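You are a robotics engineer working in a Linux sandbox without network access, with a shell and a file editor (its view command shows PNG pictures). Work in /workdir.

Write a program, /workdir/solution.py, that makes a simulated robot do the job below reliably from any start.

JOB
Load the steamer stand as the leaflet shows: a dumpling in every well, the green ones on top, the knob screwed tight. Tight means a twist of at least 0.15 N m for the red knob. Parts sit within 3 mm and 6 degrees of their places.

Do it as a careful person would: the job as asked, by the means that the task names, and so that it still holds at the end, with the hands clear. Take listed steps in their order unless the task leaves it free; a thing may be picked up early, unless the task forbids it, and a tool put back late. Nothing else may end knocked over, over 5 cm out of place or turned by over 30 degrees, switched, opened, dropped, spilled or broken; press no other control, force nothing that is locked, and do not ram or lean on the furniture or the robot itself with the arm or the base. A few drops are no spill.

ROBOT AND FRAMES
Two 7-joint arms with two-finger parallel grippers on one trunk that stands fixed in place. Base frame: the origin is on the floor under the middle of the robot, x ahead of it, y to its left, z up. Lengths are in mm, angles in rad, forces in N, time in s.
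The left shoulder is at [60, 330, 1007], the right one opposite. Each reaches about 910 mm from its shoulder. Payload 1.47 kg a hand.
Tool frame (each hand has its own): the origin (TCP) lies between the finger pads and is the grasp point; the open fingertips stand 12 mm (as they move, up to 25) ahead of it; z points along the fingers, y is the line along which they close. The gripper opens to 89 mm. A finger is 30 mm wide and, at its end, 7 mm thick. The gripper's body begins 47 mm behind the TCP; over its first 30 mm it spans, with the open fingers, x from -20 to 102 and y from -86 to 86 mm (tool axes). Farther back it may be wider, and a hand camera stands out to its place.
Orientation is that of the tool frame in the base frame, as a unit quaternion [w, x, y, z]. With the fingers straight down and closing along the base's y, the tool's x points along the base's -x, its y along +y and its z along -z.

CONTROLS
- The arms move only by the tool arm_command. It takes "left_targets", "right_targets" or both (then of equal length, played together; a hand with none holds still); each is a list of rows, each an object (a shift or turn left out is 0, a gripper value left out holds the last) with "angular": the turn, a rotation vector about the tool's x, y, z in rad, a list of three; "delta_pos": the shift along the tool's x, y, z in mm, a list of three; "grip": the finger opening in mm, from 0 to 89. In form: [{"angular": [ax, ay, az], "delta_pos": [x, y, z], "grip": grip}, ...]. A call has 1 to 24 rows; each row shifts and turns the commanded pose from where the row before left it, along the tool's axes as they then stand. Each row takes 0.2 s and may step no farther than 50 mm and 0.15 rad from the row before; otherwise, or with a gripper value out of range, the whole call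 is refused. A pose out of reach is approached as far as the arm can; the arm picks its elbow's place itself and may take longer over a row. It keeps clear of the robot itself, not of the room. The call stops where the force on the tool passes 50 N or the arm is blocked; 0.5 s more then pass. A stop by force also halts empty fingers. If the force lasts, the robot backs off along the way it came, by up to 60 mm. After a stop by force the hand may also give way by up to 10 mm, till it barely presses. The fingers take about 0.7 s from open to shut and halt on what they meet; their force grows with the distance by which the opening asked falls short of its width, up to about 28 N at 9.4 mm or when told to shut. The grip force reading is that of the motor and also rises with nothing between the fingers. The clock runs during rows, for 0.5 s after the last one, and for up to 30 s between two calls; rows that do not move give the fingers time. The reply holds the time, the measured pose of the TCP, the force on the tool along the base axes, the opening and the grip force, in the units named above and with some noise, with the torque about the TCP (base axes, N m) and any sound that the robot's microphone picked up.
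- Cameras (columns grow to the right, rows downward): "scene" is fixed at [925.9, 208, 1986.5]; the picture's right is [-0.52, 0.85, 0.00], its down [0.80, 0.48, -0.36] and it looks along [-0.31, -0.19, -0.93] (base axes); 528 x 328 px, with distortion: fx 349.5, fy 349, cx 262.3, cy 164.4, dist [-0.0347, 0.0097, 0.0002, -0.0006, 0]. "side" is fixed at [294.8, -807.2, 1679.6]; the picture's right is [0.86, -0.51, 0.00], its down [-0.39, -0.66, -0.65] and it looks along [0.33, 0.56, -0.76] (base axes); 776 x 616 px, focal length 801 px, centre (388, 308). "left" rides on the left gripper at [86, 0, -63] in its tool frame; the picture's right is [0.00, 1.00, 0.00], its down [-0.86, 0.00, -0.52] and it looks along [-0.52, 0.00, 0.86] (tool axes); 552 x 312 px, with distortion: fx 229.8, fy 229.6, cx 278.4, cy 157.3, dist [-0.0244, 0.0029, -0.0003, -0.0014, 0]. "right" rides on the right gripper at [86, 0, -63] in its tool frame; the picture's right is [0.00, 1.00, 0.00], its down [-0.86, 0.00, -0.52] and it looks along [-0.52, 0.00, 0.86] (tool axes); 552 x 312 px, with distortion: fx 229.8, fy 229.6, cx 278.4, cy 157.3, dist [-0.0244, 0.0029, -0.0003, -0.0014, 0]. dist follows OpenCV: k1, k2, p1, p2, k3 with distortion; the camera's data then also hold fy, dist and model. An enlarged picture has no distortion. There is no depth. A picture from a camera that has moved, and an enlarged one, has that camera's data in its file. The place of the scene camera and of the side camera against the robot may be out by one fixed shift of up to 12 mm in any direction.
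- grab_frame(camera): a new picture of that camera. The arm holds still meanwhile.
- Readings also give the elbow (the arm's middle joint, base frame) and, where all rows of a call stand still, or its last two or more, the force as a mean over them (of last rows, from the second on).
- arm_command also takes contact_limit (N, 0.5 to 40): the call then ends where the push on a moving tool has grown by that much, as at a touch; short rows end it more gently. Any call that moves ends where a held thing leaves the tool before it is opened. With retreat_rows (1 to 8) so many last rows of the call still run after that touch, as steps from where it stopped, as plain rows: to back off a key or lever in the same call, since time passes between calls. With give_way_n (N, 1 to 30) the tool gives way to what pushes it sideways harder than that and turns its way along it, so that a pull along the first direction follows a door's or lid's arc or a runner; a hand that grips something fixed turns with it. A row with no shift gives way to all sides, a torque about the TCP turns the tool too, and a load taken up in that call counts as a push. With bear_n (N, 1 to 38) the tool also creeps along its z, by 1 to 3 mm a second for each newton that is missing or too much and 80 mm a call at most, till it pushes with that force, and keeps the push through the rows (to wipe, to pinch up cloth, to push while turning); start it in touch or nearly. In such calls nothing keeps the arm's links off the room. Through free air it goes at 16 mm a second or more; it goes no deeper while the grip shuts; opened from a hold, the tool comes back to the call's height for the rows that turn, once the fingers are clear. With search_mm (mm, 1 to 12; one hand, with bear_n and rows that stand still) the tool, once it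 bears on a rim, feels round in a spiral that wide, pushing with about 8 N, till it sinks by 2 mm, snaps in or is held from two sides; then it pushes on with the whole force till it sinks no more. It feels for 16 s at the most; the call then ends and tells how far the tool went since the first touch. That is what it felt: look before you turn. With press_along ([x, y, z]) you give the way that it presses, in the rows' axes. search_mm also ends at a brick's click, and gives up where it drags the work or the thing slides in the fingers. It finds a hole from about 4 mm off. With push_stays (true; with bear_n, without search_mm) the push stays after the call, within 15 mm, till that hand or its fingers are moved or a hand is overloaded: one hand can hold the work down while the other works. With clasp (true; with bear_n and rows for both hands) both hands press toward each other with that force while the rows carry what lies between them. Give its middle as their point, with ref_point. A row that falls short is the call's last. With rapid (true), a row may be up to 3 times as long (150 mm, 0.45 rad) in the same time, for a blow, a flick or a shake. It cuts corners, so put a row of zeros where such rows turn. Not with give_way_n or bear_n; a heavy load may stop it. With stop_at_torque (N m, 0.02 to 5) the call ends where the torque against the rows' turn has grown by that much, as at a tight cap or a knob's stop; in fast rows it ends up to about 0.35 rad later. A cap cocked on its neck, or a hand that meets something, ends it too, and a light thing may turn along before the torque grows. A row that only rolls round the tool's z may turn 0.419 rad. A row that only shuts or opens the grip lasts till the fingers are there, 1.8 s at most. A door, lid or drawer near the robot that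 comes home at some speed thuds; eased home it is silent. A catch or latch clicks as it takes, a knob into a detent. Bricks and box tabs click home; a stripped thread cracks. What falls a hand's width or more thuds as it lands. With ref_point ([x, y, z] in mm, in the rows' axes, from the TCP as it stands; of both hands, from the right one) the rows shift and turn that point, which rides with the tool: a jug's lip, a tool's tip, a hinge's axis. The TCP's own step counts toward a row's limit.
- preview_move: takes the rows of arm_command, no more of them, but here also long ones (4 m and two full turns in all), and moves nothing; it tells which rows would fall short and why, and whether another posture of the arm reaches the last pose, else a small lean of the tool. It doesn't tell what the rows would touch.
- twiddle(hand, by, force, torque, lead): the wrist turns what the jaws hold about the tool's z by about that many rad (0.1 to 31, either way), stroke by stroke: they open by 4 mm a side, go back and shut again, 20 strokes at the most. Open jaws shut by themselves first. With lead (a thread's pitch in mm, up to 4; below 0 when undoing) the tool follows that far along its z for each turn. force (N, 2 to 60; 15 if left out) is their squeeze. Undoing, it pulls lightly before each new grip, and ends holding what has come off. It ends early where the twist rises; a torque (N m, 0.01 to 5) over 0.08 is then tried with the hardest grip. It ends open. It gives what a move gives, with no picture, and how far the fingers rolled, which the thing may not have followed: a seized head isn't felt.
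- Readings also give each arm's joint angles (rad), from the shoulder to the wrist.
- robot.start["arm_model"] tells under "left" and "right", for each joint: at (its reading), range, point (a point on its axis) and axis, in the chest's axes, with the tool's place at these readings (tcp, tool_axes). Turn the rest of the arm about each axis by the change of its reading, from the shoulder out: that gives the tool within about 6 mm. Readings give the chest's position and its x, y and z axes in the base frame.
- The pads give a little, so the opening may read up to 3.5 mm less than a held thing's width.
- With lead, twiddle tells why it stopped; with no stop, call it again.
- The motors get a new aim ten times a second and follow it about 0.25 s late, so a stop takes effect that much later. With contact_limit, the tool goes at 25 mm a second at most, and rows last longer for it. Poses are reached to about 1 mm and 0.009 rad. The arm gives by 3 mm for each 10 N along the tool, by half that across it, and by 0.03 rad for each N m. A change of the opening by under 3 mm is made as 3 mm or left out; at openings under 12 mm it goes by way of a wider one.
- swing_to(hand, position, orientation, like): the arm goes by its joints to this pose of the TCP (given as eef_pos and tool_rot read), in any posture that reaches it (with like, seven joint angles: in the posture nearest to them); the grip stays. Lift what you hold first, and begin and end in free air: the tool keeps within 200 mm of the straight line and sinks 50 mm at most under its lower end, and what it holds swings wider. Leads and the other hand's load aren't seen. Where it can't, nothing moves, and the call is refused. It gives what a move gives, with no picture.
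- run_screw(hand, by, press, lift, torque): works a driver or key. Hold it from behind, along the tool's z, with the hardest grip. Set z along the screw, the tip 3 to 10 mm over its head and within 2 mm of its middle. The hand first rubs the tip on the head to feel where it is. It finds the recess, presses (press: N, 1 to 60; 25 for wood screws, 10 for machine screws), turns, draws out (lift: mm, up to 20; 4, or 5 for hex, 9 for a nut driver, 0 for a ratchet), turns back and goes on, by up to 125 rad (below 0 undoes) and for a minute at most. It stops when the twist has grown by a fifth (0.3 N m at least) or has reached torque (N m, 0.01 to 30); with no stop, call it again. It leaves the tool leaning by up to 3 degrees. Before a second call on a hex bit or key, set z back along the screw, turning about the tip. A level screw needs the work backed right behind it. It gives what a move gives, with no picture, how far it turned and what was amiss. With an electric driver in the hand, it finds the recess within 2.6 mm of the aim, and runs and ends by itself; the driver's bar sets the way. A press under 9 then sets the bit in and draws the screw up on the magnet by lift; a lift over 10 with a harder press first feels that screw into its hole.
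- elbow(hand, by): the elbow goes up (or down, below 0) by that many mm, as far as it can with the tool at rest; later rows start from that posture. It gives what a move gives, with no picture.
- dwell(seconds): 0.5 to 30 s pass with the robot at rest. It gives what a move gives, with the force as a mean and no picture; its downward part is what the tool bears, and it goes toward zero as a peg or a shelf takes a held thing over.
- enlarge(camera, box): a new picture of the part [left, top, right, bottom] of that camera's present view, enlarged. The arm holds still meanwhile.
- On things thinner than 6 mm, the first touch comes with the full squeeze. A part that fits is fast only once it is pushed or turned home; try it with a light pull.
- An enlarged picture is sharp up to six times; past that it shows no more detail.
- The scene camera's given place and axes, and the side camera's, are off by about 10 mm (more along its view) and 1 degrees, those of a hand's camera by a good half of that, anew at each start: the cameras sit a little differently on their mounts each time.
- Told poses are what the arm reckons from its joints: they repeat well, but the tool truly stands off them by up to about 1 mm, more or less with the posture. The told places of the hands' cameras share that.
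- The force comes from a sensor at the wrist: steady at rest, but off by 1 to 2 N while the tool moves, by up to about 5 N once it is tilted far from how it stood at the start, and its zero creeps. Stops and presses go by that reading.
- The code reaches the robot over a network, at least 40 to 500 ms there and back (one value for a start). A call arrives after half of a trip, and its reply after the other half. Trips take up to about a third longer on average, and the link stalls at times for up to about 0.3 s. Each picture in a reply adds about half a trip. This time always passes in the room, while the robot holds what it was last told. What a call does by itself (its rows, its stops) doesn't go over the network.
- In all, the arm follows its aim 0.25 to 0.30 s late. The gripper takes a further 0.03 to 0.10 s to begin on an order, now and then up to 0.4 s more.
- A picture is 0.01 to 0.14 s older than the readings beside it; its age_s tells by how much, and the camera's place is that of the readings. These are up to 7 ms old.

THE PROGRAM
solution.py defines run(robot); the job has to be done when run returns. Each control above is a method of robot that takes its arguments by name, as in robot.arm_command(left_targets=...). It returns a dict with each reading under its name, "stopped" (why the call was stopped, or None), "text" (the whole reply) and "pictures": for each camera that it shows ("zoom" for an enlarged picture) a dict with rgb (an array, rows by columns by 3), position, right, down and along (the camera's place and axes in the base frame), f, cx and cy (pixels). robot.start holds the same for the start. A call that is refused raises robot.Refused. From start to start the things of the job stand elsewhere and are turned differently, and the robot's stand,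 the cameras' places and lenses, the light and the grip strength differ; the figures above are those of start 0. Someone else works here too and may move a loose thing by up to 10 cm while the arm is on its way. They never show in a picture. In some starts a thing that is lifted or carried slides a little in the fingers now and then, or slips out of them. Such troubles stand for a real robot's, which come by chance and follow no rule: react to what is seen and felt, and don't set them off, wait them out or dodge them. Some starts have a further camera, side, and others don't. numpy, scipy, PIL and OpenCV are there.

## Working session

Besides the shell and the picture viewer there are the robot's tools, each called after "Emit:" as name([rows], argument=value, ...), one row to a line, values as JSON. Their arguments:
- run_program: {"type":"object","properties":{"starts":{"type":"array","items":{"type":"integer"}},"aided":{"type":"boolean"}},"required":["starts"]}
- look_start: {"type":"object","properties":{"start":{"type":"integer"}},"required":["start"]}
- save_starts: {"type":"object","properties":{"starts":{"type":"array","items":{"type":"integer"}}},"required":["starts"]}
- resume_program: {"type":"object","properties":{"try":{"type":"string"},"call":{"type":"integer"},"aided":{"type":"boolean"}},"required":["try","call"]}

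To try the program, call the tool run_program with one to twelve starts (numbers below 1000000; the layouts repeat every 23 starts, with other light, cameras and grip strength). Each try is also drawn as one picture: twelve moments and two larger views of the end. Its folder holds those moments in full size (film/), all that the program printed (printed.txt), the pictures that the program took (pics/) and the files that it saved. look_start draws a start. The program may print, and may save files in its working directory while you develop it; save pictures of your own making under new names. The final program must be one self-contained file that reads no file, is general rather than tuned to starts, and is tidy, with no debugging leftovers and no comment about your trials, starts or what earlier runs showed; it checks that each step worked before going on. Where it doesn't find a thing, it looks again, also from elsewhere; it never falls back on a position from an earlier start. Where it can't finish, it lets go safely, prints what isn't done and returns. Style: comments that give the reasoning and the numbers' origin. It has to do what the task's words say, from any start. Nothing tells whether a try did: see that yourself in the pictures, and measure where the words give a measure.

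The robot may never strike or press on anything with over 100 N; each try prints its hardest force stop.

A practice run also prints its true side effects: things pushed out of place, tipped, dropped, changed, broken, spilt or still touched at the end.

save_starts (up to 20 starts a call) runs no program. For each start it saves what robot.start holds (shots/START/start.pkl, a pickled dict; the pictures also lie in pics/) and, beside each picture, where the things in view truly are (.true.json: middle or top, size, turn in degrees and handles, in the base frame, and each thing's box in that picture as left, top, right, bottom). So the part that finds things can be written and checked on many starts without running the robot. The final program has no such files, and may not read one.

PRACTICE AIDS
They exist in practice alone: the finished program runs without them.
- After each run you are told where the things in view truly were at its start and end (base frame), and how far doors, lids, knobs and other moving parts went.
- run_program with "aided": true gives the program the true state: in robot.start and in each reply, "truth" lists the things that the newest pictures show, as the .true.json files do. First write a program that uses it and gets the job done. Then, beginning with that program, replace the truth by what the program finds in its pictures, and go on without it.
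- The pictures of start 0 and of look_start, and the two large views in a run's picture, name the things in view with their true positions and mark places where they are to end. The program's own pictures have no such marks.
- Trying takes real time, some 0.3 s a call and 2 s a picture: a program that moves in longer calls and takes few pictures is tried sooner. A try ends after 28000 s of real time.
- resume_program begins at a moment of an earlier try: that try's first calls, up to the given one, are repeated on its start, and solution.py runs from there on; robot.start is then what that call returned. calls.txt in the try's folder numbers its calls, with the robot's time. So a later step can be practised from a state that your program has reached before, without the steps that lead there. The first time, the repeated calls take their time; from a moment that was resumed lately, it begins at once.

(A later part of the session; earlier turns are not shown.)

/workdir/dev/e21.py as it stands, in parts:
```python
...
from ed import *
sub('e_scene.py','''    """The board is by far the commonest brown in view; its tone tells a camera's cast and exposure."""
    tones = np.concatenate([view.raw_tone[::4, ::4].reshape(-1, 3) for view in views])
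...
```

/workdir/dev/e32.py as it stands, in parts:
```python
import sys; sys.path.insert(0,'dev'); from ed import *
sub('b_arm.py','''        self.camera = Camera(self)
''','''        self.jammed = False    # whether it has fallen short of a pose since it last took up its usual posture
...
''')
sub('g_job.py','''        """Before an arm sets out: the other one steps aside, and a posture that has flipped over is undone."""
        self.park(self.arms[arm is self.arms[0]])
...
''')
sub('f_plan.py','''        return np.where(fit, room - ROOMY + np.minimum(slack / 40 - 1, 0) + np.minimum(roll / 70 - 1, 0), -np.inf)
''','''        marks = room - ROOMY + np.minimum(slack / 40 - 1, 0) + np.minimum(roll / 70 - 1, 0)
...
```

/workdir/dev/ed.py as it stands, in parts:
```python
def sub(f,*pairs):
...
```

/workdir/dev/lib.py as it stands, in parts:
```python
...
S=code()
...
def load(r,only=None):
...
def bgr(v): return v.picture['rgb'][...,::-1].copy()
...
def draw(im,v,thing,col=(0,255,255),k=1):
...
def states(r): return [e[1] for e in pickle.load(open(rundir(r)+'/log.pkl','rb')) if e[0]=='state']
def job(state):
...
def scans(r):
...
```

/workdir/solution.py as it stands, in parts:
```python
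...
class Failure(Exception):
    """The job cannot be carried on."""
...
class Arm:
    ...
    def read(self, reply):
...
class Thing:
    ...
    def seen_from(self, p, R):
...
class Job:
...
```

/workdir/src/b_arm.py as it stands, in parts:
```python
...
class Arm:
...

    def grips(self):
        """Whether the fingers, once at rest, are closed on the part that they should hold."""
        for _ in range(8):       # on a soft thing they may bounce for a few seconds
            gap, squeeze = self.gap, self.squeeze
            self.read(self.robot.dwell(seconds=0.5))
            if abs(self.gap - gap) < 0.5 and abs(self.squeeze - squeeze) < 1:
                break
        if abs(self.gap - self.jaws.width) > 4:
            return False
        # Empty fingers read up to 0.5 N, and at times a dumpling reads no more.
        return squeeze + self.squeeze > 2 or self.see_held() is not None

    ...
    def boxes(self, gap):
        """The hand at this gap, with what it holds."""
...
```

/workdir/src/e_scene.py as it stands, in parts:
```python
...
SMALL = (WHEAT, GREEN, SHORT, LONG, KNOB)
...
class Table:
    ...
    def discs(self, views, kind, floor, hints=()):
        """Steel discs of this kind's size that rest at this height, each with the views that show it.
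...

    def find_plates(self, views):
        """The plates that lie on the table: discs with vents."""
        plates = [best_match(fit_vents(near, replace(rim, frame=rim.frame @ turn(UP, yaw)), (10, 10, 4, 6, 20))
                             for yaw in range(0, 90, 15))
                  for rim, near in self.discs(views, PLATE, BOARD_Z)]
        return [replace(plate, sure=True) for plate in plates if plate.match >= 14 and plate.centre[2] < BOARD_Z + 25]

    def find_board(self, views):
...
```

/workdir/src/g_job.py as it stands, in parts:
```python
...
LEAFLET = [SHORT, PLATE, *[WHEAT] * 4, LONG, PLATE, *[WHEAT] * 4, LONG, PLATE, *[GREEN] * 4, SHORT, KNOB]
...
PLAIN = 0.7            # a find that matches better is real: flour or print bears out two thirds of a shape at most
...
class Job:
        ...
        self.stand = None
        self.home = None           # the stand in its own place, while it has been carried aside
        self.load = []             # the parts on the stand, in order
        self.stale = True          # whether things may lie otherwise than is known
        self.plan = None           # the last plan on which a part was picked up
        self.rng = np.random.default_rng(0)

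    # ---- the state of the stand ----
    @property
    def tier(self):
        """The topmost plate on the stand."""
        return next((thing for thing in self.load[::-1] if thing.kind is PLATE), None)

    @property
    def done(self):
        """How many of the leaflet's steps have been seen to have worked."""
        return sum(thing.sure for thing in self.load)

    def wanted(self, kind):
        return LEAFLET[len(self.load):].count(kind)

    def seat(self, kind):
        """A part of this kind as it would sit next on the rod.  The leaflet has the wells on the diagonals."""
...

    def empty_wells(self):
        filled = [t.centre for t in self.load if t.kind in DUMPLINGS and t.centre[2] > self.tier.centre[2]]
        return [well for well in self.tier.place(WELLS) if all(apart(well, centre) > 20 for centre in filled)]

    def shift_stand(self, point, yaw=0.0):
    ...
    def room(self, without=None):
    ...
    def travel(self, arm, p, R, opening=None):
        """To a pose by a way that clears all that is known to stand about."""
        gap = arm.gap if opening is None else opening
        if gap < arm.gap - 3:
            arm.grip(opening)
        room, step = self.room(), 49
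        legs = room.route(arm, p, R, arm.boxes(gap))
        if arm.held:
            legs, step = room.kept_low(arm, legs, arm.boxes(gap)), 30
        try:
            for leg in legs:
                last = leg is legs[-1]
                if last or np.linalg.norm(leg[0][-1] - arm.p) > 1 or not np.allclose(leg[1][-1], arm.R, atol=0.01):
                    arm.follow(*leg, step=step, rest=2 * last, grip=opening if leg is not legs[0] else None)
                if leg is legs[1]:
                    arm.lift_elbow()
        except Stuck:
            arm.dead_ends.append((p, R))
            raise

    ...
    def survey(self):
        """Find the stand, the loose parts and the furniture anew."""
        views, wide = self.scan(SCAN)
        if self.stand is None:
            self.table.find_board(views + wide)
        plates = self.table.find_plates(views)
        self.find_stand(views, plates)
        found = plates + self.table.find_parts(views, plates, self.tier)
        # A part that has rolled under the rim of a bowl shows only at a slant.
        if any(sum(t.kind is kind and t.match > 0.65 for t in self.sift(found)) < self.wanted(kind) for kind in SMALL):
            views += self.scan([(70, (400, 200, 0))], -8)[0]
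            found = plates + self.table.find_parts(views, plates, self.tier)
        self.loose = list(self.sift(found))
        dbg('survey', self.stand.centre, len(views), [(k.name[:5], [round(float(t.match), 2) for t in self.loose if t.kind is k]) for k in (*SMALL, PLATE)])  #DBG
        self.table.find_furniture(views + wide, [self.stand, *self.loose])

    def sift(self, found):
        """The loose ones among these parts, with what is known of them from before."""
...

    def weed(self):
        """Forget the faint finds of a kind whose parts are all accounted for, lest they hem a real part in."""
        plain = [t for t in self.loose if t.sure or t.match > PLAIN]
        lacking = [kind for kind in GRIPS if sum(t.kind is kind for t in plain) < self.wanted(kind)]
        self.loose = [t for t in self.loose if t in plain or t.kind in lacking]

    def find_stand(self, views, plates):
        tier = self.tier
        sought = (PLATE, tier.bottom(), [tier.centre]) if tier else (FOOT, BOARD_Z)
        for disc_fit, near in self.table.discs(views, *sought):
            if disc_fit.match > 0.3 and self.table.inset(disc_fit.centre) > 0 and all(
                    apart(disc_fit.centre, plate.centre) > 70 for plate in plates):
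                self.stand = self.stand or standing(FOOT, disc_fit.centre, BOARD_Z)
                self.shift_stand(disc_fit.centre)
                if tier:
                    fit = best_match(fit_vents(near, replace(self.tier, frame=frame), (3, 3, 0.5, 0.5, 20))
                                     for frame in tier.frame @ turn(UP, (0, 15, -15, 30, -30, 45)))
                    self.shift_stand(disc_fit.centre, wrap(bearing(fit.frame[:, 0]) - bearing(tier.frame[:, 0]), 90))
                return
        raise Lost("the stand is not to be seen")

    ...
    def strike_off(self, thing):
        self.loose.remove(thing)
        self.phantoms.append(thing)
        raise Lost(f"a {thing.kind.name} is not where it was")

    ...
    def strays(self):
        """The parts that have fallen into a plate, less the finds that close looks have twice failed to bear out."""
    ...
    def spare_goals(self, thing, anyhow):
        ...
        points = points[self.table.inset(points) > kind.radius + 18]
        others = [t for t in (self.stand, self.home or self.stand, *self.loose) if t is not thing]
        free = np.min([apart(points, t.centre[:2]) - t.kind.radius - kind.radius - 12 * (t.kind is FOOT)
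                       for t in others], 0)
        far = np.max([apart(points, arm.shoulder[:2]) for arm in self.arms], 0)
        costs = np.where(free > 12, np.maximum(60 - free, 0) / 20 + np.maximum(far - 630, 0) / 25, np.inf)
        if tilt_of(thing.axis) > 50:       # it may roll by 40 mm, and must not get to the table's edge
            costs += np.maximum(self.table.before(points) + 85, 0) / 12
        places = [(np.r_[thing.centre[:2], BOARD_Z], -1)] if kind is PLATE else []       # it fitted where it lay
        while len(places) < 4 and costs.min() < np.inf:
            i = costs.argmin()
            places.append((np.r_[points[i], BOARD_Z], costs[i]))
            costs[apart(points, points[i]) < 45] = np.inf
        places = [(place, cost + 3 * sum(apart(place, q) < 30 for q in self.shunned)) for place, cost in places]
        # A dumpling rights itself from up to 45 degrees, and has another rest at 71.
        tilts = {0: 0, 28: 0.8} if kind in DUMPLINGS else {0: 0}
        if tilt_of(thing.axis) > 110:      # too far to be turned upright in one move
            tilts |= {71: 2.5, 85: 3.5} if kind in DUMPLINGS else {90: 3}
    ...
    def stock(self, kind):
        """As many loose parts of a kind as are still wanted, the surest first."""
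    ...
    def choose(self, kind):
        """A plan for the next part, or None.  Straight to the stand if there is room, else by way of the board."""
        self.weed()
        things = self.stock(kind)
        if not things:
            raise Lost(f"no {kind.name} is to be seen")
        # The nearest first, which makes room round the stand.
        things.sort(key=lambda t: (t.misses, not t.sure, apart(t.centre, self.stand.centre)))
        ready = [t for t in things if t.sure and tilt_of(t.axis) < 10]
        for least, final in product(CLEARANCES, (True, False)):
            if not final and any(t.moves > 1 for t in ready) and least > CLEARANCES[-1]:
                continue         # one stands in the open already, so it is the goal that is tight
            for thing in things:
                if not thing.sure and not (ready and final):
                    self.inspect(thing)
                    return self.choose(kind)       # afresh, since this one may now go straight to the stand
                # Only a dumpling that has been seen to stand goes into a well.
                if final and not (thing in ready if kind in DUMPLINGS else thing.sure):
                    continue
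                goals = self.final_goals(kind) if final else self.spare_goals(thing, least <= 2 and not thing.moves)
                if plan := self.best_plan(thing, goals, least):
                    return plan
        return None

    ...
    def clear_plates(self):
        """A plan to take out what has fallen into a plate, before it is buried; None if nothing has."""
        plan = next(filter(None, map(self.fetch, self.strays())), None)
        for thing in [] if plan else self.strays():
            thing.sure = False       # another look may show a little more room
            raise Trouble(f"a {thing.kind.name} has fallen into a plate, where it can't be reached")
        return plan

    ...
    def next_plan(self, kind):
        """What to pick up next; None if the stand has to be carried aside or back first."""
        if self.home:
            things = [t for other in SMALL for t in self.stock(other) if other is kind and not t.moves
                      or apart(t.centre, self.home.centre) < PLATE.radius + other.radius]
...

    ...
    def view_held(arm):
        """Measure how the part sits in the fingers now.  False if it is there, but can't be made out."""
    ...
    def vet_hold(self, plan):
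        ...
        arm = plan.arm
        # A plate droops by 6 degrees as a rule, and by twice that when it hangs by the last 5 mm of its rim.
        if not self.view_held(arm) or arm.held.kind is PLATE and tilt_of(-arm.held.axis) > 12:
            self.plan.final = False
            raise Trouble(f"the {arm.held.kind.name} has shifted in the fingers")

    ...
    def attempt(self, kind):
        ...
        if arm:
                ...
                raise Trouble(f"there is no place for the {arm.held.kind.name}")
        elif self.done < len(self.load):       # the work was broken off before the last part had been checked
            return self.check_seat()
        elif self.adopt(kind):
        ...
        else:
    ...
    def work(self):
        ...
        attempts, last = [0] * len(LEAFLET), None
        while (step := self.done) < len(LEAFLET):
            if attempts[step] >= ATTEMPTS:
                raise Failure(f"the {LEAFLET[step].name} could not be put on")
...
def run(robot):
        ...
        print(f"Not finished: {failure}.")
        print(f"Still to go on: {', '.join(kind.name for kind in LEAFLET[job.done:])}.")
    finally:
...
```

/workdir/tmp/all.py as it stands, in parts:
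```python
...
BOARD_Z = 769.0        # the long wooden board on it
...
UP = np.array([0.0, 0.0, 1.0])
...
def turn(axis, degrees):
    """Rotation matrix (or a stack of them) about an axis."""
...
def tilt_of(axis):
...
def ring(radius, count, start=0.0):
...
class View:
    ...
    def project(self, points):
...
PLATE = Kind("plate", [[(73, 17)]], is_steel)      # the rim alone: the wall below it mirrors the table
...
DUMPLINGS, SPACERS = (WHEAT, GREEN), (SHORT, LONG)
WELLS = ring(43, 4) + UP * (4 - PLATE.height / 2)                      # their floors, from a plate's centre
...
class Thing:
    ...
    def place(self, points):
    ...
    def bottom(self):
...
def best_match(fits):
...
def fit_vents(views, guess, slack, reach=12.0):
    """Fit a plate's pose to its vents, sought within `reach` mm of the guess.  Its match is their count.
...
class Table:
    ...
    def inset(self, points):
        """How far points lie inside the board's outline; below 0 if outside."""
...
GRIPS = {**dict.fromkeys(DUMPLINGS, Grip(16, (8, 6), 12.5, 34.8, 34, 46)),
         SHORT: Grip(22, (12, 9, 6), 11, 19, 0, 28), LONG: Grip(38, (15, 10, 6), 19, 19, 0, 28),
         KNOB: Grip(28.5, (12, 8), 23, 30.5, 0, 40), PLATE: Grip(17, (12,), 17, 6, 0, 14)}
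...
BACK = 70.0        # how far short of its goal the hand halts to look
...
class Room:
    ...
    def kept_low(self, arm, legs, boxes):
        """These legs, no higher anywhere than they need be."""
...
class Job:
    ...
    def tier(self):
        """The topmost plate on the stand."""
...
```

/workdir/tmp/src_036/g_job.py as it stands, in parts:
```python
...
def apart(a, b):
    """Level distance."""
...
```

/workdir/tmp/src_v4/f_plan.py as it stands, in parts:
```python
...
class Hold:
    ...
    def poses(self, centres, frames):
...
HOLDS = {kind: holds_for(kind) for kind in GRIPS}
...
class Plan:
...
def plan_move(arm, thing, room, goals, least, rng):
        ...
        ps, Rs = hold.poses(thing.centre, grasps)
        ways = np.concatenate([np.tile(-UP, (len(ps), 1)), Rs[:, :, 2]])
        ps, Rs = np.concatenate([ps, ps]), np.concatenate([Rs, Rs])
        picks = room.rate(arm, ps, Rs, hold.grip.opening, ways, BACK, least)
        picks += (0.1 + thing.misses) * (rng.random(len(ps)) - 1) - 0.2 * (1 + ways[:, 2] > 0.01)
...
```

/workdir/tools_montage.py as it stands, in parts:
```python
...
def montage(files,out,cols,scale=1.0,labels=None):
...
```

```bash
cd /workdir && cp -r src tmp/src_v5a && python3 - <<'EOF'
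import sys; sys.path.insert(0,'dev')
from ed import *
sub('e_scene.py','''    def find_plates(self, views):
        """The plates that lie on the table: discs with vents."""
        plates = [best_match(fit_vents(near, replace(rim, frame=rim.frame @ turn(UP, yaw)), (10, 10, 4, 6, 20))
                             for yaw in range(0, 90, 15))
                  for rim, near in self.discs(views, PLATE, BOARD_Z)]
        return [replace(plate, sure=True) for plate in plates if plate.match >= 14 and plate.centre[2] < BOARD_Z + 25]
''','''    def find_plates(self, views, wanted):
        """The loose plates: discs with vents that reach down to the table.  One that has fallen may lean steeply."""
        plates = []
        for lift, leans in (0, np.eye(3)[None]), (40, Rotation.from_rotvec(ring(35, 8), degrees=True).as_matrix()):
            for rim, near in self.discs(views, PLATE, BOARD_Z + lift):
                frames = (leans[:, None] @ turn(UP, range(0, 90, 15))).reshape(-1, 3, 3)
                plate = best_match(fit_vents(near, replace(rim, frame=frame), (10, 10, 4, 6, 20)) for frame in frames)
                if tilt_of(plate.axis) > 3:
                    plate = fit_vents(near, fit_vents(near, plate, (10, 10, 20, 20, 20)), (10, 10, 20, 20, 20))
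                if plate.match >= 14 and abs(plate.bottom() - BOARD_Z) < 20 and all(
                        apart(plate.centre, other.centre) > 10 for other in plates):
                    plates.append(replace(plate, sure=True))
            if len(plates) >= wanted:
                break
        return plates
''')
sub('g_job.py','plates = self.table.find_plates(views)','plates = self.table.find_plates(views, self.wanted(PLATE))')
sub('g_job.py','''        places = [(np.r_[thing.centre[:2], BOARD_Z], -1)] if kind is PLATE else []       # it fitted where it lay
''','''        fitted = kind is PLATE and tilt_of(thing.axis) < 3 and not self.home       # where it lay, it will again
        places = [(np.r_[thing.centre[:2], BOARD_Z], -1)] if fitted else []
''')
sub('g_job.py','''        # The nearest first, which makes room round the stand.
''','''        # A plate that leans on the stand would be trapped under the next.  Else the nearest first, to make room.
        things = [t for t in things if kind is PLATE and tilt_of(t.axis) > 10] or things
''')
sub('g_job.py','''things = [t for other in SMALL for t in self.stock(other) if other is kind and not t.moves''','''things = [t for other in GRIPS for t in self.stock(other) if other is kind and not t.moves''')
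sub('g_job.py','''            legs, step = room.kept_low(arm, legs, arm.boxes(gap)), 30
''','''            legs, step = room.kept_low(arm, legs, arm.boxes(gap)), 6 if arm.barely_holds else 30
''')
sub('g_job.py','''        # A plate droops by 6 degrees as a rule, and by twice that when it hangs by the last 5 mm of its rim.
        if not self.view_held(arm) or arm.held.kind is PLATE and tilt_of(-arm.held.axis) > 12:
''','''        if not self.view_held(arm) or arm.barely_holds:
''')
sub('b_arm.py','''    def grips(self):
''','''    @property
    def barely_holds(self):
        """A plate droops by 6 degrees as a rule, and by twice that when it hangs by the last 5 mm of its rim."""
        return self.held.kind is PLATE and tilt_of(-self.held.axis) > 12

    def grips(self):
''')
sub('g_job.py','''        self.loose.remove(thing)
        arm.way_out = p - (BACK''','''        self.loose.remove(thing)
        self.stale |= kind is PLATE and tilt_of(thing.axis) > 3       # it lay on something that it may have hidden
        arm.way_out = p - (BACK''')
EOF
cat > dev/n11.py <<'EOF'
from lib import *
import time
(Z,W),=scans('058_start224')
j=job(states('058_start224')[2])
for w in 2,3:
    t=time.time()
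    for f in j.table.find_plates(Z,w): print(w,f.match,f.centre,round(S.tilt_of(f.axis),1),round(f.bottom(),1))
    print(time.time()-t)
j.loose=[t for t in j.loose if t.kind is not S.PLATE]+j.table.find_plates(Z,2)
plan=j.choose(S.PLATE); print(plan and (plan.arm.name,plan.thing.centre,plan.pick,plan.way,plan.final,plan.mark))
EOF
python3 dev/n11.py
```

```text
2 78 [595.72 510.48 777.16] 0.1 768.5
2 82 [590.5  114.04 798.05] 17.2 769.0
3.0936737060546875
3 78 [595.72 510.48 777.16] 0.1 768.5
3 82 [590.5  114.04 798.05] 17.2 769.0
18.629830360412598
('left', array([590.5 , 114.04, 798.05]), (array([657.4 , 101.22, 829.55]), array([[-0.29, -0.95,  0.08],
       [-0.92,  0.26, -0.28],
       [ 0.25, -0.16, -0.96]])), array([-0., -0., -1.]), True, np.float64(-0.22068680500003882))
```

```bash
cd /workdir && python3 - <<'EOF'
import sys; sys.path.insert(0,'dev')
from ed import *
sub('f_plan.py','''        ways = np.concatenate([np.tile(-UP, (len(ps), 1)), Rs[:, :, 2]])
        ps, Rs = np.concatenate([ps, ps]), np.concatenate([Rs, Rs])
''','''        ways = Rs[:, :, 2]
        if thing.kind is not PLATE:       # straight down will do as well, where no rim has to slip between the fingers
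            ps, Rs, ways = (np.concatenate(pair) for pair in ((ps, ps), (Rs, Rs), (0 * ways - UP, ways)))
''')
EOF
cat > dev/hook4.py <<'EOF'

_restore, _attempt = restore, Job.attempt
def restore(j):
    reply = j.robot.dwell(seconds=0.5)
    d = pickle.load(open('/workdir/tmp/states.pkl', 'rb'))[224]; _restore(j, d)
    for arm in j.arms: arm.read(reply); arm.p, arm.R, arm.way_out, arm.opening = arm.at, arm.at_R, None, arm.gap
    j.goal = 9
    arm = j.arms[0]; thing = min((t for t in j.loose if t.kind is PLATE), key=lambda t: t.centre[1]); j.loose.remove(thing)
    if reply['clock'] < 603:
        hold = HOLDS[PLATE][0]; pick = hold.poses(thing.centre, thing.frame @ turn(UP, 45))
        arm.held, arm.jaws, arm.opening = thing.seen_from(*pick), hold.grip, 0.0
        j.plan = Plan(arm, thing, hold, pick, -UP, None, None, True, 0)
        return True
def _a(self, kind):
    if self.done >= self.goal: raise Failure("probe ends")
    _attempt(self, kind)
Job.attempt = _a
EOF
python3 dev/build.py dev/hook4.py; grep -c "probe ends" solution.py
```

```text
2364 lines
1
```

Emit:
resume_program(try="058_start224", call=439)

```text
start 224: the program ran to its end; ended at 2080 s after 1049 calls; force stops 0; side effects: none; picture: runs/060_start224/film.png
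truly, at the start (base frame, mm): steamer stand middle [628.0, -10.0, 853.0], turned -90.0 degrees; short spacer middle [502.0, 121.0, 780.0], turned -7.0 degrees; steamer plate middle [596.0, 511.0, 777.0], turned 146.0 degrees; wheat dumpling middle [672.0, -182.0, 783.0], turned 93.0 degrees; wheat dumpling middle [636.0, -466.0, 783.0], turned -177.0 degrees; wheat dumpling middle [537.0, -201.0, 783.0], turned 104.0 degrees; wheat dumpling middle [676.0, -268.0, 783.0], turned 137.0 degrees; long spacer middle [580.0, -143.0, 788.0], turned 27.0 degrees; steamer plate middle [566.0, 302.0, 777.0], turned -70.0 degrees; wheat dumpling middle [597.0, -336.0, 783.0], turned -93.0 degrees; wheat dumpling middle [540.0, -270.0, 783.0], turned -154.0 degrees; wheat dumpling middle [679.0, -337.0, 783.0], turned -145.0 degrees; wheat dumpling middle [609.0, -196.0, 783.0], turned -101.0 degrees; long spacer middle [653.0, -120.0, 788.0], turned -90.0 degrees; steamer plate middle [650.0, 154.0, 777.0], turned -50.0 degrees; spinach dumpling middle [536.0, -336.0, 783.0], turned -81.0 degrees
truly, at the end (base frame, mm): steamer stand middle [629.0, -9.0, 853.0], turned -90.0 degrees; short spacer middle [502.0, 121.0, 780.0], turned -7.0 degrees; steamer plate middle [596.0, 511.0, 777.0], turned 146.0 degrees; wheat dumpling middle [662.0, 2.0, 824.0], turned 71.0 degrees; wheat dumpling middle [636.0, -466.0, 783.0], turned -177.0 degrees; wheat dumpling middle [665.0, -34.0, 821.0], turned 128.0 degrees; wheat dumpling middle [567.0, 109.0, 783.0], turned 65.0 degrees; long spacer middle [559.0, -166.0, 778.0], turned -44.0 degrees; steamer plate middle [630.0, -10.0, 857.0], turned 11.0 degrees; wheat dumpling middle [606.0, -46.0, 821.0], turned -68.0 degrees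; wheat dumpling middle [542.0, -276.0, 783.0], turned -153.0 degrees; wheat dumpling middle [706.0, -346.0, 783.0], turned -123.0 degrees; wheat dumpling middle [666.0, -33.0, 867.0], turned -93.0 degrees; long spacer middle [629.0, -9.0, 830.0], turned 97.0 degrees; steamer plate middle [629.0, -9.0, 811.0], turned -79.0 degrees; spinach dumpling middle [513.0, -345.0, 783.0], turned -75.0 degrees
Step 8: the fingers missed the wheat dumpling.
Step 8: a wheat dumpling has fallen into a plate, where it can't be reached.
Step 8: the fingers met something on the way to the wheat dumpling.
Step 8: a wheat dumpling has fallen into a plate, where it can't be reached.
Step 8: no room for the fingers at the wheat dumpling.
Step 8: a wheat dumpling has fallen into a plate, where it can't be reached.
Step 8: the fingers met something on the way to the wheat dumpling.
Step 8: the stand is not to be seen.
Step 8: the stand is not to be seen.
Step 8: a green dumpling is not where it was.
Step 8: the stand is not to be seen.
Step 8: the stand is not to be seen.
Step 8: the plate is not on the rod.
Not finished: probe ends.
Still to go on: wheat dumpling, wheat dumpling, wheat dumpling, long spacer, plate, green dumpling, green dumpling, green dumpling, green dumpling, short spacer, knob.
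real 1322
```

Emit:
resume_program(try="056_start224", call=432)

```text
start 224: the program ran to its end; ended at 744 s after 88 calls; force stops 0; side effects: none; picture: runs/061_start224/film.png
truly, at the start (base frame, mm): steamer stand middle [628.0, -10.0, 853.0], turned -90.0 degrees; short spacer middle [502.0, 121.0, 780.0], turned -7.0 degrees; steamer plate middle [596.0, 511.0, 777.0], turned 146.0 degrees; wheat dumpling middle [672.0, -182.0, 783.0], turned 93.0 degrees; wheat dumpling middle [636.0, -466.0, 783.0], turned -177.0 degrees; wheat dumpling middle [537.0, -201.0, 783.0], turned 104.0 degrees; wheat dumpling middle [676.0, -268.0, 783.0], turned 137.0 degrees; long spacer middle [580.0, -143.0, 788.0], turned 27.0 degrees; steamer plate middle [566.0, 302.0, 777.0], turned -70.0 degrees; wheat dumpling middle [597.0, -336.0, 783.0], turned -93.0 degrees; wheat dumpling middle [540.0, -270.0, 783.0], turned -154.0 degrees; wheat dumpling middle [679.0, -337.0, 783.0], turned -145.0 degrees; wheat dumpling middle [609.0, -196.0, 783.0], turned -101.0 degrees; long spacer middle [653.0, -120.0, 788.0], turned -90.0 degrees; steamer plate middle [650.0, 154.0, 777.0], turned -50.0 degrees; spinach dumpling middle [536.0, -336.0, 783.0], turned -81.0 degrees
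truly, at the end (base frame, mm): steamer stand middle [629.0, -9.0, 853.0], turned -90.0 degrees; short spacer middle [502.0, 121.0, 780.0], turned -7.0 degrees; steamer plate middle [596.0, 511.0, 777.0], turned 146.0 degrees; wheat dumpling middle [660.0, 22.0, 821.0], turned 74.0 degrees; wheat dumpling middle [636.0, -466.0, 783.0], turned -177.0 degrees; wheat dumpling middle [659.0, -40.0, 821.0], turned 114.0 degrees; wheat dumpling middle [599.0, 20.0, 821.0], turned 162.0 degrees; long spacer middle [580.0, -143.0, 788.0], turned 27.0 degrees; steamer plate middle [630.0, -10.0, 857.0], turned -180.0 degrees; wheat dumpling middle [599.0, -39.0, 822.0], turned -73.0 degrees; wheat dumpling middle [543.0, -277.0, 783.0], turned -153.0 degrees; wheat dumpling middle [679.0, -337.0, 783.0], turned -145.0 degrees; wheat dumpling middle [661.0, 22.0, 867.0], turned -81.0 degrees; long spacer middle [630.0, -9.0, 830.0], turned 111.0 degrees; steamer plate middle [629.0, -10.0, 811.0], turned -90.0 degrees; spinach dumpling middle [536.0, -336.0, 783.0], turned -81.0 degrees
Step 8: the plate has shifted in the fingers.
Not finished: probe ends.
Still to go on: wheat dumpling, wheat dumpling, wheat dumpling, long spacer, plate, green dumpling, green dumpling, green dumpling, green dumpling, short spacer, knob.
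real 162
```

```bash
cd /workdir && grep -v "settle\|lead" runs/061_start224/dbg.txt | cut -c1-170 | head -20; echo; grep -v "settle\|lead" runs/060_start224/dbg.txt | cut -c1-200 | head -70
```

```text
  held [-0.26 65.87 47.64] moved [-0.26 -6.13 26.5 ] turn [15.59  0.01  0.  ] 24 6.0 
!!! Step 8: the plate has shifted in the fingers.
  held [-0.12 65.02 48.4 ] moved [ 0.14 -0.86  0.75] turn [ 0.62 -0.14 -0.04] 24 6.0 
  lowered [-0.09 -0.54  1.75] [ 0.   0.6 -2.1]
8 plate left [563. 308. 778.] tilt 0 pitch 0 [ 0.  72.  24.6] ('final', np.float64(857.5), 0) mark -0.1 clock 631.7
  hover [-0.54 -0.8  -0.16] 24 
  grip 6.5 27.5 err [-0.82 -0.71 -0.18]
  held [-0.11 69.37 28.02] moved [-0.82 -1.56  6.48] turn [5.6  0.1  0.01] 24 6.0 
  rim [-1.2  -0.25  0.04] 1.0 
  rod [ 1.05  0.34 -0.01] 0.77 [629.23  -9.45 931.99]
  held [-0.3  69.29 28.2 ] moved [-0.19 -0.08  0.18] turn [ 0.24 -0.03 -0.  ] 24 6.0 
  held [-0.03 69.06 28.05] moved [ 0.27 -0.22 -0.15] turn [-0.1  -0.06 -0.01] 24 6.0 
  enter [0. 0.] True [  0.53  -0.12 -10.3 ] [-0.2  0.8 -2. ] [0.  0.3]
  down [ 0.03 -0.32  3.  ] [-0.4  0.8 -2.2]
  seated [ 0.15 -0.07 -0.2 ] 18 tilt 0.2 yaw 45.0 
  inspect wheat dumpling [ 609.59 -197.46  783.5 ] tilt 0 0 match 0.91 0.76 
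9 wheat dumpling right [ 610. -197.  784.] tilt 0 pitch 0 [ 5.   0.  24.4] ('final', np.float64(867.5), 0) mark -1.6 clock 700.5
  hover [0.18 1.27 0.  ] 0.89 
  grip 35.1 2.3 err [ 0.56 -0.12  0.1 ]
  vents 45.0 11

survey [630.67 -10.75 775.  ] 20 [('wheat', [0.94, 0.98, 0.87, 0.94, 0.82, 0.82]), ('green', [0.84, 0.91, 0.87, 0.84]), ('short', [0.96]), ('long ', [0.88]), ('knob', [0.88]), ('plate', [70.0, 60.0])]
  inspect wheat dumpling [582.44 -29.02 823.31] tilt 122 -34 match 0.67 0.85 
8 wheat dumpling right [582. -29. 823.] tilt 122 pitch -90 [ 7.   0.  19.4] ('aside', array([570., 110., 789.]), 71) mark -15.9 clock 735.1
  hover [ 0.96 -1.67  0.  ] 0.66 
  grip 34.3 0.8 err [-0.81  0.19 -0.02]
  held [ 9.17 -0.02 18.84] moved [-0.48 -0.02 -0.33] turn [ 0.   -0.25  0.47] 0.27 34.1 
!!! Step 8: the fingers missed the wheat dumpling.
survey [629.59 -11.02 775.  ] 20 [('wheat', [0.98, 0.97, 0.87, 0.94, 0.85, 0.82, 0.7, 0.44, 0.21]), ('green', [0.95, 0.91, 0.88, 0.84]), ('short', [0.96]), ('long ', [0.88]), ('knob', [0.88]), ('plate
  inspect wheat dumpling [580.89 -26.92 820.14] tilt 113 -26 match 0.63 0.89 
!!! Step 8: a wheat dumpling has fallen into a plate, where it can't be reached.
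  inspect wheat dumpling [580.26 -26.76 819.34] tilt 117 -28 match 0.76 0.94 
8 wheat dumpling right [580. -27. 819.] tilt 117 pitch -135 [ 0.   0.  20.4] ('aside', array([570., 110., 789.]), 71) mark -16.3 clock 891.3
  hover [0.47 0.55 0.  ] 0.81 
   !! right stopped in row 12 (right hand): the force on the tool changed by as much as was asked; the commanded pose now  [] [561.5 -32.8 841.4] [ 0.7 -0.6  1.8]
   !! right stopped in row 4 (right hand): the force on the tool changed by as much as was asked; the commanded pose now l [] [561.6 -32.7 842.6] [2.3 0.6 1.3]
!!! Step 8: the fingers met something on the way to the wheat dumpling.
survey [630.08 -10.17 775.  ] 20 [('wheat', [0.87, 0.94, 0.86, 0.98, 0.81, 0.82, 0.58]), ('green', [0.91, 0.88, 0.84, 0.77]), ('short', [0.96]), ('long ', [0.88]), ('knob', [0.88]), ('plate', [70.0, 6
  inspect wheat dumpling [660.88  -1.64 825.39] tilt 159 116 match 0.68 0.88 
!!! Step 8: a wheat dumpling has fallen into a plate, where it can't be reached.
  inspect wheat dumpling [661.12  -3.53 830.66] tilt 28 -56 match 0.65 0.95 
8 wheat dumpling right [661.  -4. 831.] tilt 28 pitch -10 [-5.   0.  24.4] ('aside', array([525.,  65., 784.]), 0) mark -11.1 clock 1040.2
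  hover [ 1.92 -1.5   0.  ] 0.76 
!!! Step 8: no room for the fingers at the wheat dumpling.
!!! Step 8: a wheat dumpling has fallen into a plate, where it can't be reached.
  inspect wheat dumpling [660.37  -2.15 831.42] tilt 0 0 match 0.79 0.97 
8 wheat dumpling left [660.  -2. 831.] tilt 0 pitch 10 [-5.   0.  24.4] ('aside', array([525.,  65., 784.]), 0) mark -10.4 clock 1124.0
  hover [ 0.32  0.65 -0.01] 0.68 
   !! left stopped in row 12 (left hand): the force on the tool changed by as much as was asked; the commanded pose now l [] [664.3   9.9 856.9] [ 0.   1.7 -1.3]
   !! left stopped in row 4 (left hand): the force on the tool changed by as much as was asked; the commanded pose now li [] [664.2   9.2 857.7] [ 0.4  1.5 -1.3]
!!! Step 8: the fingers met something on the way to the wheat dumpling.
!!! Step 8: the stand is not to be seen.
!!! Step 8: the stand is not to be seen.
survey [ 608.33 -308.69  775.  ] 20 [('wheat', [0.98, 0.87, 0.94, 0.82, 0.87, 0.75, 0.75, 0.86, 0.63, 0.51, 0.49, 0.1]), ('green', [0.91, 0.84, 0.77, 0.72, 0.68, 0.63, 0.6]), ('short', [0.96]), ('long
  inspect wheat dumpling [578.39 -27.53 827.01] tilt 67 160 match 0.56 0.85 
8 wheat dumpling right [578. -28. 827.] tilt 67 pitch -52 [10.   0.  24.4] ('aside', array([570., 110., 788.]), 28) mark -11.4 clock 1395.7
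  hover [-1.4  -0.37  0.  ] 0.79 
  grip 34.8 2.4 err [0.58 0.08 0.72]
  held [14.86  0.02 22.25] moved [0.86 0.02 0.03] turn [ 0.   -0.05  0.01] 0.64 34.8 
  lowered [ 0.26 -0.16  0.78] [ 1.4 -0.3  0.5]
  inspect green dumpling [ 587.56 -290.39  825.96] tilt 87 170 match 0.0 0.0 
!!! Step 8: a green dumpling is not where it was.
!!! Step 8: the stand is not to be seen.
!!! Step 8: the stand is not to be seen.
survey [ 602.21 -310.22  775.  ] 26 [('wheat', [0.98, 0.87, 1.0, 0.85, 0.75, 0.86, 0.94, 0.63, 0.47, -0.12]), ('green', [0.77, 0.84, 0.78, 0.62]), ('short', [0.96]), ('long ', [0.88, 0.78]), ('knob', 
8 plate right [ 662. -137.  797.] tilt 15 pitch 0 [ 0.  72.  24.6] ('final', np.float64(857.5), 0) mark -0.8 clock 1715.4
  hover [ 1.85 -3.4  -1.03] 24 
  grip 6.5 28.3 err [-0.18 -0.57  1.  ]
  held [ 0.36 69.03 29.53] moved [ 0.65 -2.45  6.81] turn [5.96 0.65 0.05] 24 6.0 
  rim [-0.57 -0.15 -0.02] 0.46 
  rod [ 2.52 -1.26  0.  ] 0.52 [ 604.16 -311.63  932.  ]
  held [ 0.1  68.81 29.66] moved [-0.26 -0.22  0.13] turn [ 0.26 -0.05 -0.01] 24 6.0 
  held [ 0.43 68.82 30.05] moved [0.33 0.   0.4 ] turn [ 0.36  0.   -0.  ] 24 6.0 
  enter [0. 0.] True [  0.16  -0.05 -10.71] [ 0.2 -0.9 -1.1] [ 0.6 -0.3]
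  down [-0.04  0.35  1.19] [ 0.1 -0.7 -1. ]
  seated [0. 0. 0.] 0 tilt 0.0 yaw 93.3 
  seated [0. 0. 0.] 0 tilt 0.0 yaw 93.3 
!!! Step 8: the plate is not on the rod.
survey [628.91  -8.81 775.  ] 26 [('wheat', [0.98, 0.97, 0.96, 0.93, 0.87, 0.53]), ('green', [0.84, 0.91, 0.77]), ('short', [0.96]), ('long ', [0.88]), ('knob', [0.88]), ('plate', [70.0, 66.0])]
8 plate right [ 598. -309.  796.] tilt 15 pitch 0 [ 0.  72.  24.6] ('final', np.float64(857.5), 0) mark -0.3 clock 1872.6
  hover [-0.97 -0.45 -0.22] 24 
  grip 6.5 27.2 err [-0.34 -0.21  0.83]
  held [-0.21 68.38 28.68] moved [-0.64 -3.86  6.56] turn [ 5.58 -0.54 -0.02] 24 6.0 
  rim [-0.    0.23  0.08] 1.0 
  rod [ 0.2  -0.67  0.  ] 0.86 [629.11  -9.25 932.  ]
  held [ 0.22 68.74 29.21] moved [0.43 0.36 0.53] turn [0.31 0.03 0.01] 24 6.0 
  held [ 0.07 68.76 29.59] moved [-0.16  0.02  0.38] turn [ 0.3  -0.05 -0.  ] 24 6.0 
  enter [0. 0.] True [  0.67  -0.09 -11.29] [ 0.4 -0.5 -0.7] [-0.3  0.2]
   !! right stopped in row 4 (right hand): the force on the tool changed by as much as was asked; the commanded pose now l [] [559.2 -23.3 950.5] [ 0.  -1.  -0.4]
  down [-0.13  0.21  1.91] [ 0.5 -0.5 -0.6]
  seated [ 0.15 -0.42 -0.4 ] 18 tilt 0.4 yaw 55.7 
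```

View /workdir/runs/060_start224/film.png

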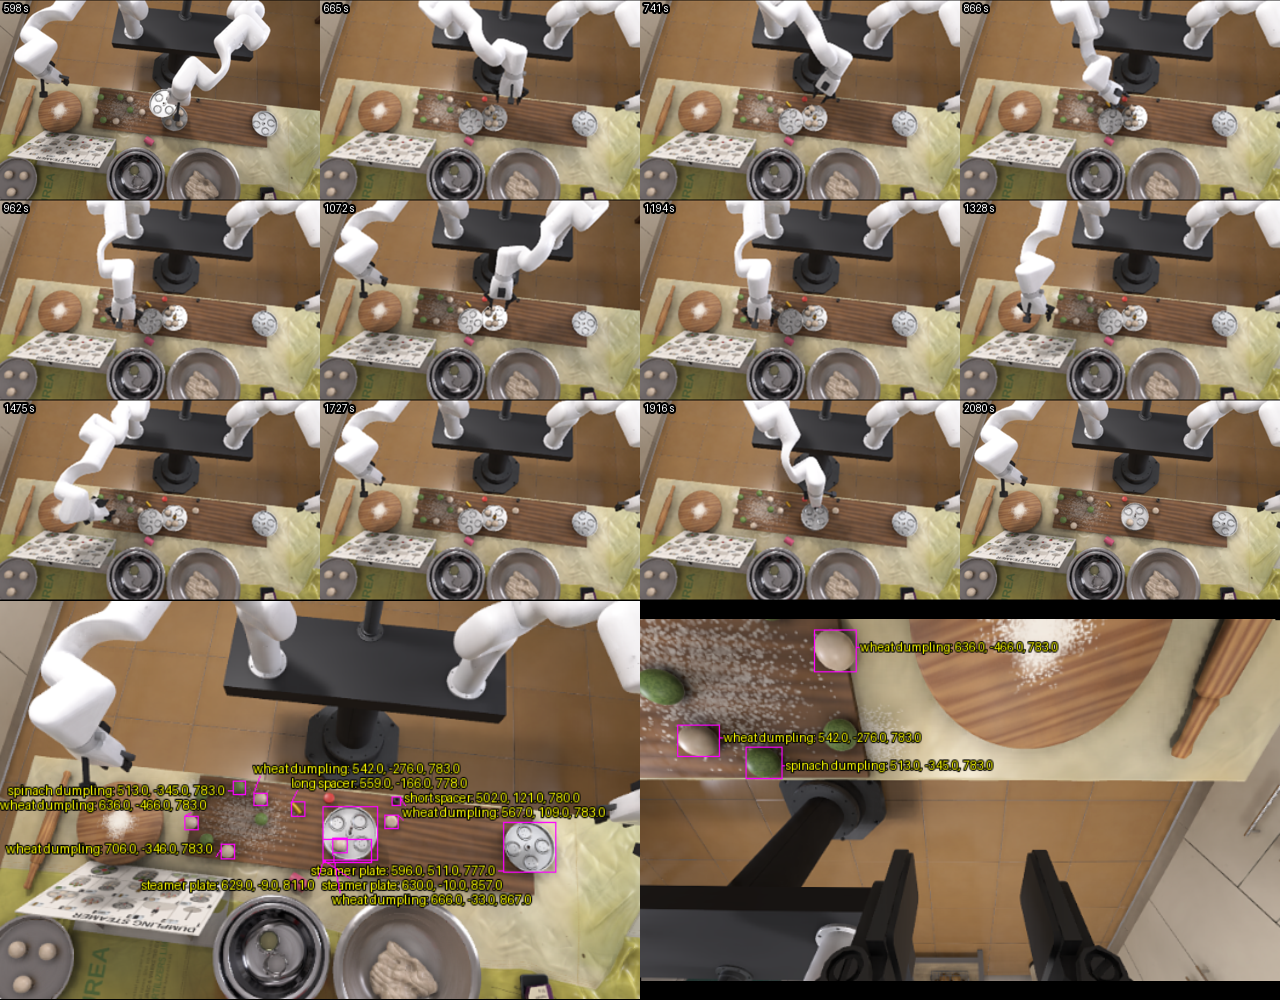

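```bash
cd /workdir && grep -H "slipped" runs/0[2-5]*/printed.txt | sed 's/.*Step \([0-9]*\):.*/\1/' | sort -n | uniq -c | tr '\n' ';'; echo; ls -d runs/0[2-5]* | wc -l; grep -H "Step \(2\|8\|14\): a part slipped" runs/0[2-5]*/printed.txt | cut -c1-60
cat > dev/n12.py <<'EOF'
from lib import *
from dataclasses import replace
SC=scans('060_start224'); st=states('060_start224')
j=job(st[0]); print(len(SC), j.tier.centre, [ (t.kind.name[:5],t.centre) for t in j.load])
for Z,W in SC[:6]:
    print([(d.centre[:2].round().tolist(),round(float(d.match),2)) for d,n in j.table.discs(Z,S.PLATE,j.tier.bottom(),[j.tier.centre]) if j.table.inset(d.centre)>0])
c=j.tier.centre; ims=[]
for Z,W in SC[0],SC[3],SC[4]:
    v=min(Z,key=lambda v:np.linalg.norm(v.project(c)-v.centre)); ims.append(draw(bgr(v),v,j.tier))
montage(ims,'tmp/m1.png',2,1,['']*3)
EOF
python3 dev/n12.py
```

```text
      1 runs/023_start11/printed.txt:33.5 (1.3, 31.6, 19.4) (34.8, 1.8) (34.8, 1.8) (34.8, 1.8) (34.8, 1.7) a part slipped out of the fingers;      1 runs/023_start11/printed.txt:34 (1.3, 31.6, 19.4) (34.8, 1.8) (34.8, 1.8) (34.8, 1.8) (34.8, 1.7) a part slipped out of the fingers;      1 runs/023_start11/printed.txt:35.5 (1.3, 33.2, 18.0) (36.4, 0.6) (36.4, 1.1) (36.4, 1.6) (36.4, 0.9) a part slipped out of the fingers;      1 runs/024_start11/printed.txt:    raise Slipped("a part slipped out of the fingers");      1 runs/024_start11/printed.txt:<run_path>.Slipped: a part slipped out of the fingers;      1 runs/026_start34/printed.txt:    raise Trouble("the arm halted, but nothing has slipped");      1 runs/026_start34/printed.txt:<run_path>.Trouble: the arm halted, but nothing has slipped;      1 runs/029_start1/printed.txt:6 the arm halted, but nothing has slipped;      1 runs/029_start18/printed.txt:8 the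 arm halted, but nothing has slipped;      1 runs/056_start224/printed.txt:While clearing away: a part slipped out of the fingers.;      4 1;      3 2;     11 3;     13 4;      4 5;     10 6;      4 7;      7 8;      4 9;      7 10;      1 11;      6 12;      1 13;      8 14;      7 15;      6 16;      6 17;      5 18;      3 20;
179
runs/028_start17/printed.txt:Step 2: a part slipped out of t
runs/028_start17/printed.txt:Step 2: a part slipped out of t
runs/028_start17/printed.txt:Step 8: a part slipped out of t
runs/033_start19/printed.txt:Step 14: a part slipped out of 
runs/034_start21/printed.txt:Step 14: a part slipped out of 
runs/036_start2/printed.txt:Step 8: a part slipped out of th
runs/036_start6/printed.txt:Step 14: a part slipped out of t
runs/043_start179/printed.txt:Step 14: a part slipped out of
runs/043_start183/printed.txt:Step 14: a part slipped out of
runs/044_start188/printed.txt:Step 8: a part slipped out of 
runs/044_start193/printed.txt:Step 14: a part slipped out of
runs/046_start9/printed.txt:Step 2: a part slipped out of th
runs/047_start202/printed.txt:Step 8: a part slipped out of 
runs/052_start217/printed.txt:Step 14: a part slipped out of
runs/056_start224/printed.txt:Step 8: a part slipped out of 
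runs/056_start228/printed.txt:Step 8: a part slipped out of 
runs/056_start231/printed.txt:Step 14: a part slipped out of
runs/058_start224/printed.txt:Step 8: a part slipped out of 
7 [630.67 -10.75 811.5 ] [('short', array([630.67, -10.75, 792.  ])), ('plate', array([630.67, -10.75, 811.5 ])), ('wheat', array([656.88,  23.34, 821.5 ])), ('wheat', array([596.58,  15.46, 821.5 ])), ('wheat', array([604.45, -44.83, 821.5 ])), ('wheat', array([664.75, -36.96, 821.5 ])), ('long ', array([630.67, -10.75, 830.  ]))]
[([631.0, -11.0], 0.74), ([631.0, -11.0], 0.72), ([658.0, -133.0], 0.55), ([614.0, -310.0], 0.39), ([590.0, 517.0], 0.33)]
[([630.0, -11.0], 0.78), ([630.0, -11.0], 0.77), ([658.0, -141.0], 0.44), ([590.0, 518.0], 0.33), ([588.0, -297.0], 0.26)]
[([630.0, -10.0], 0.75), ([630.0, -10.0], 0.74), ([660.0, -144.0], 0.47), ([591.0, 509.0], 0.4), ([593.0, -292.0], 0.25)]
[([630.0, -11.0], 0.83), ([630.0, -11.0], 0.83), ([662.0, -136.0], 0.55), ([595.0, -303.0], 0.47), ([588.0, 513.0], 0.38)]
[([630.0, -11.0], 0.83), ([630.0, -11.0], 0.83), ([661.0, -137.0], 0.55), ([596.0, -318.0], 0.46), ([590.0, 516.0], 0.4)]
[([629.0, -9.0], 0.94), ([629.0, -9.0], 0.94), ([596.0, -312.0], 0.63), ([590.0, 514.0], 0.28)]
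```

View /workdir/tmp/m1.png

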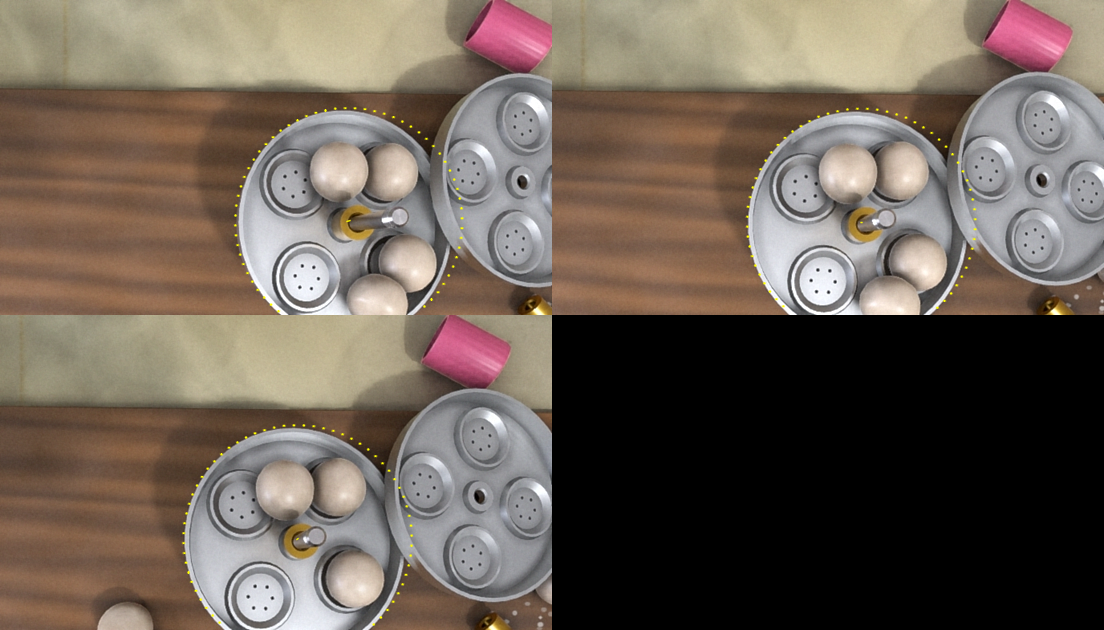

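```bash
cd /workdir && python3 - <<'EOF'
import sys; sys.path.insert(0,'dev')
from ed import *
sub('e_scene.py','''        """The loose plates: discs with vents that reach down to the table.  One that has fallen may lean steeply."""
''','''        """The loose plates: discs with vents.  If too few lie flat, one may have fallen and lean on something."""
''')
sub('e_scene.py','''                if plate.match >= 14 and abs(plate.bottom() - BOARD_Z) < 20 and all(
                        apart(plate.centre, other.centre) > 10 for other in plates):
''','''                # The stand's first plate has its middle 42 mm up, and its edge stays off the board even when askew.
                loose = plate.centre[2] < BOARD_Z + 36 or plate.bottom() < BOARD_Z + 8
                if loose and plate.match >= 14 and all(apart(plate.centre, other.centre) > 10 for other in plates):
''')
sub('g_job.py','''        # A plate that leans on the stand would be trapped under the next.  Else the nearest first, to make room.
        things = [t for t in things if kind is PLATE and tilt_of(t.axis) > 10] or things
''','''        # The nearest first, which makes room round the stand.
''')
sub('g_job.py','''        """A plan to take out what has fallen into a plate, before it is buried; None if nothing has."""
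        plan = next(filter(None, map(self.fetch, self.strays())), None)
''','''        """A plan to take away a plate that leans, or what has fallen into one, before it is buried; or None."""
        leaning = [t for t in self.stock(PLATE) if tilt_of(t.axis) > 10]
        plan = next(filter(None, map(self.fetch, leaning + self.strays())), None)
''')
sub('g_job.py','''    def done(self):
        """How many of the leaflet's steps have been seen to have worked."""
        return sum(thing.sure for thing in self.load)

    def wanted(self, kind):
        return LEAFLET[len(self.load):].count(kind)
''','''    def steps_left(self):
        """The numbers of the leaflet's steps that have not been seen to have worked."""
        done = [thing.kind for thing in self.load if thing.sure]
        return [step for step, kind in enumerate(LEAFLET) if LEAFLET[:step].count(kind) >= done.count(kind)]

    def wanted(self, kind):
        return LEAFLET.count(kind) - sum(thing.kind is kind for thing in self.load)
''')
sub('g_job.py','''    def empty_wells(self):
        filled = [t.centre for t in self.load if t.kind in DUMPLINGS and t.centre[2] > self.tier.centre[2]]
        return [well for well in self.tier.place(WELLS) if all(apart(well, centre) > 20 for centre in filled)]
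''','''    def top_dumplings(self):
        return [t for t in self.load if t.kind in DUMPLINGS and t.centre[2] > self.tier.centre[2]]

    def empty_wells(self):
        filled = self.top_dumplings()
        return [well for well in self.tier.place(WELLS) if all(apart(well, t.centre) > 20 for t in filled)]
''')
sub('g_job.py','''        self.loose = list(self.sift(found))
''','''        self.recount(found)
        self.loose = list(self.sift(found))
''')
sub('g_job.py','''    def weed(self):
''','''    def recount(self, found):
        """A falling part may knock a dumpling out.  Then it isn't seen in its well, and one too many lies about."""
        for thing in self.top_dumplings():
            same = [t for t in found if t.kind is thing.kind]
            if (all(apart(t.centre, thing.centre) > 12 for t in same)
                    and sum(t.match > PLAIN for t in self.sift(same)) > self.wanted(thing.kind)):
                self.load.remove(thing)

    def weed(self):
''')
sub('g_job.py','''            if disc_fit.match > 0.3 and self.table.inset(disc_fit.centre) > 0 and all(
''','''            if self.stand and apart(disc_fit.centre, self.stand.centre) > 130:      # things get moved by 100 at most
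                continue
            if disc_fit.match > 0.3 and self.table.inset(disc_fit.centre) > 0 and all(
''')
sub('g_job.py','''        elif self.done < len(self.load):       # the work was broken off before the last part had been checked
''','''        elif self.load and not self.load[-1].sure:       # the work was broken off before that had been checked
''')
sub('g_job.py','''        while (step := self.done) < len(LEAFLET):
''','''        while self.steps_left:
            step = self.steps_left[0]
''')
sub('g_job.py',"""{', '.join(kind.name for kind in LEAFLET[job.done:])}""","""{', '.join(LEAFLET[step].name for step in job.steps_left)}""")
EOF
grep -n "\.done" src/*.py; sed -n 436,446p runs/060_start224/calls.txt; wc -l runs/060_start224/calls.txt; grep -n " 6[5-9][0-9]\.[0-9] s\| 7[0-3][0-9]\.[0-9] s" runs/060_start224/calls.txt | awk 'NR%8==0' | head -20; python3 - <<'EOF'
import sys; sys.path.insert(0,'/workdir/dev')
from lib import *
print([s['clock'] for s in states('060_start224')])
EOF
```

```text
436 603.2 s dwell
437 604.3 s arm_command
438 608.3 s arm_command
439 609.4 s dwell
440 610.5 s dwell
441 611.7 s arm_command
442 612.9 s elbow
443 614.1 s arm_command
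444 615.7 s arm_command
445 619.6 s arm_command
446 619.7 s enlarge
1488 runs/060_start224/calls.txt
481:481 654.8 s enlarge
489:489 663.0 s elbow
497:497 671.9 s arm_command
505:505 696.5 s arm_command
513:513 712.6 s arm_command
521:521 726.6 s arm_command
[677.7, 830.4, 873.2, 987.4, 1031.2, 1087.8, 1087.8, 1349.1, 1446.1, 1715.4, 1872.6, 1992.3, 2074.1]
```

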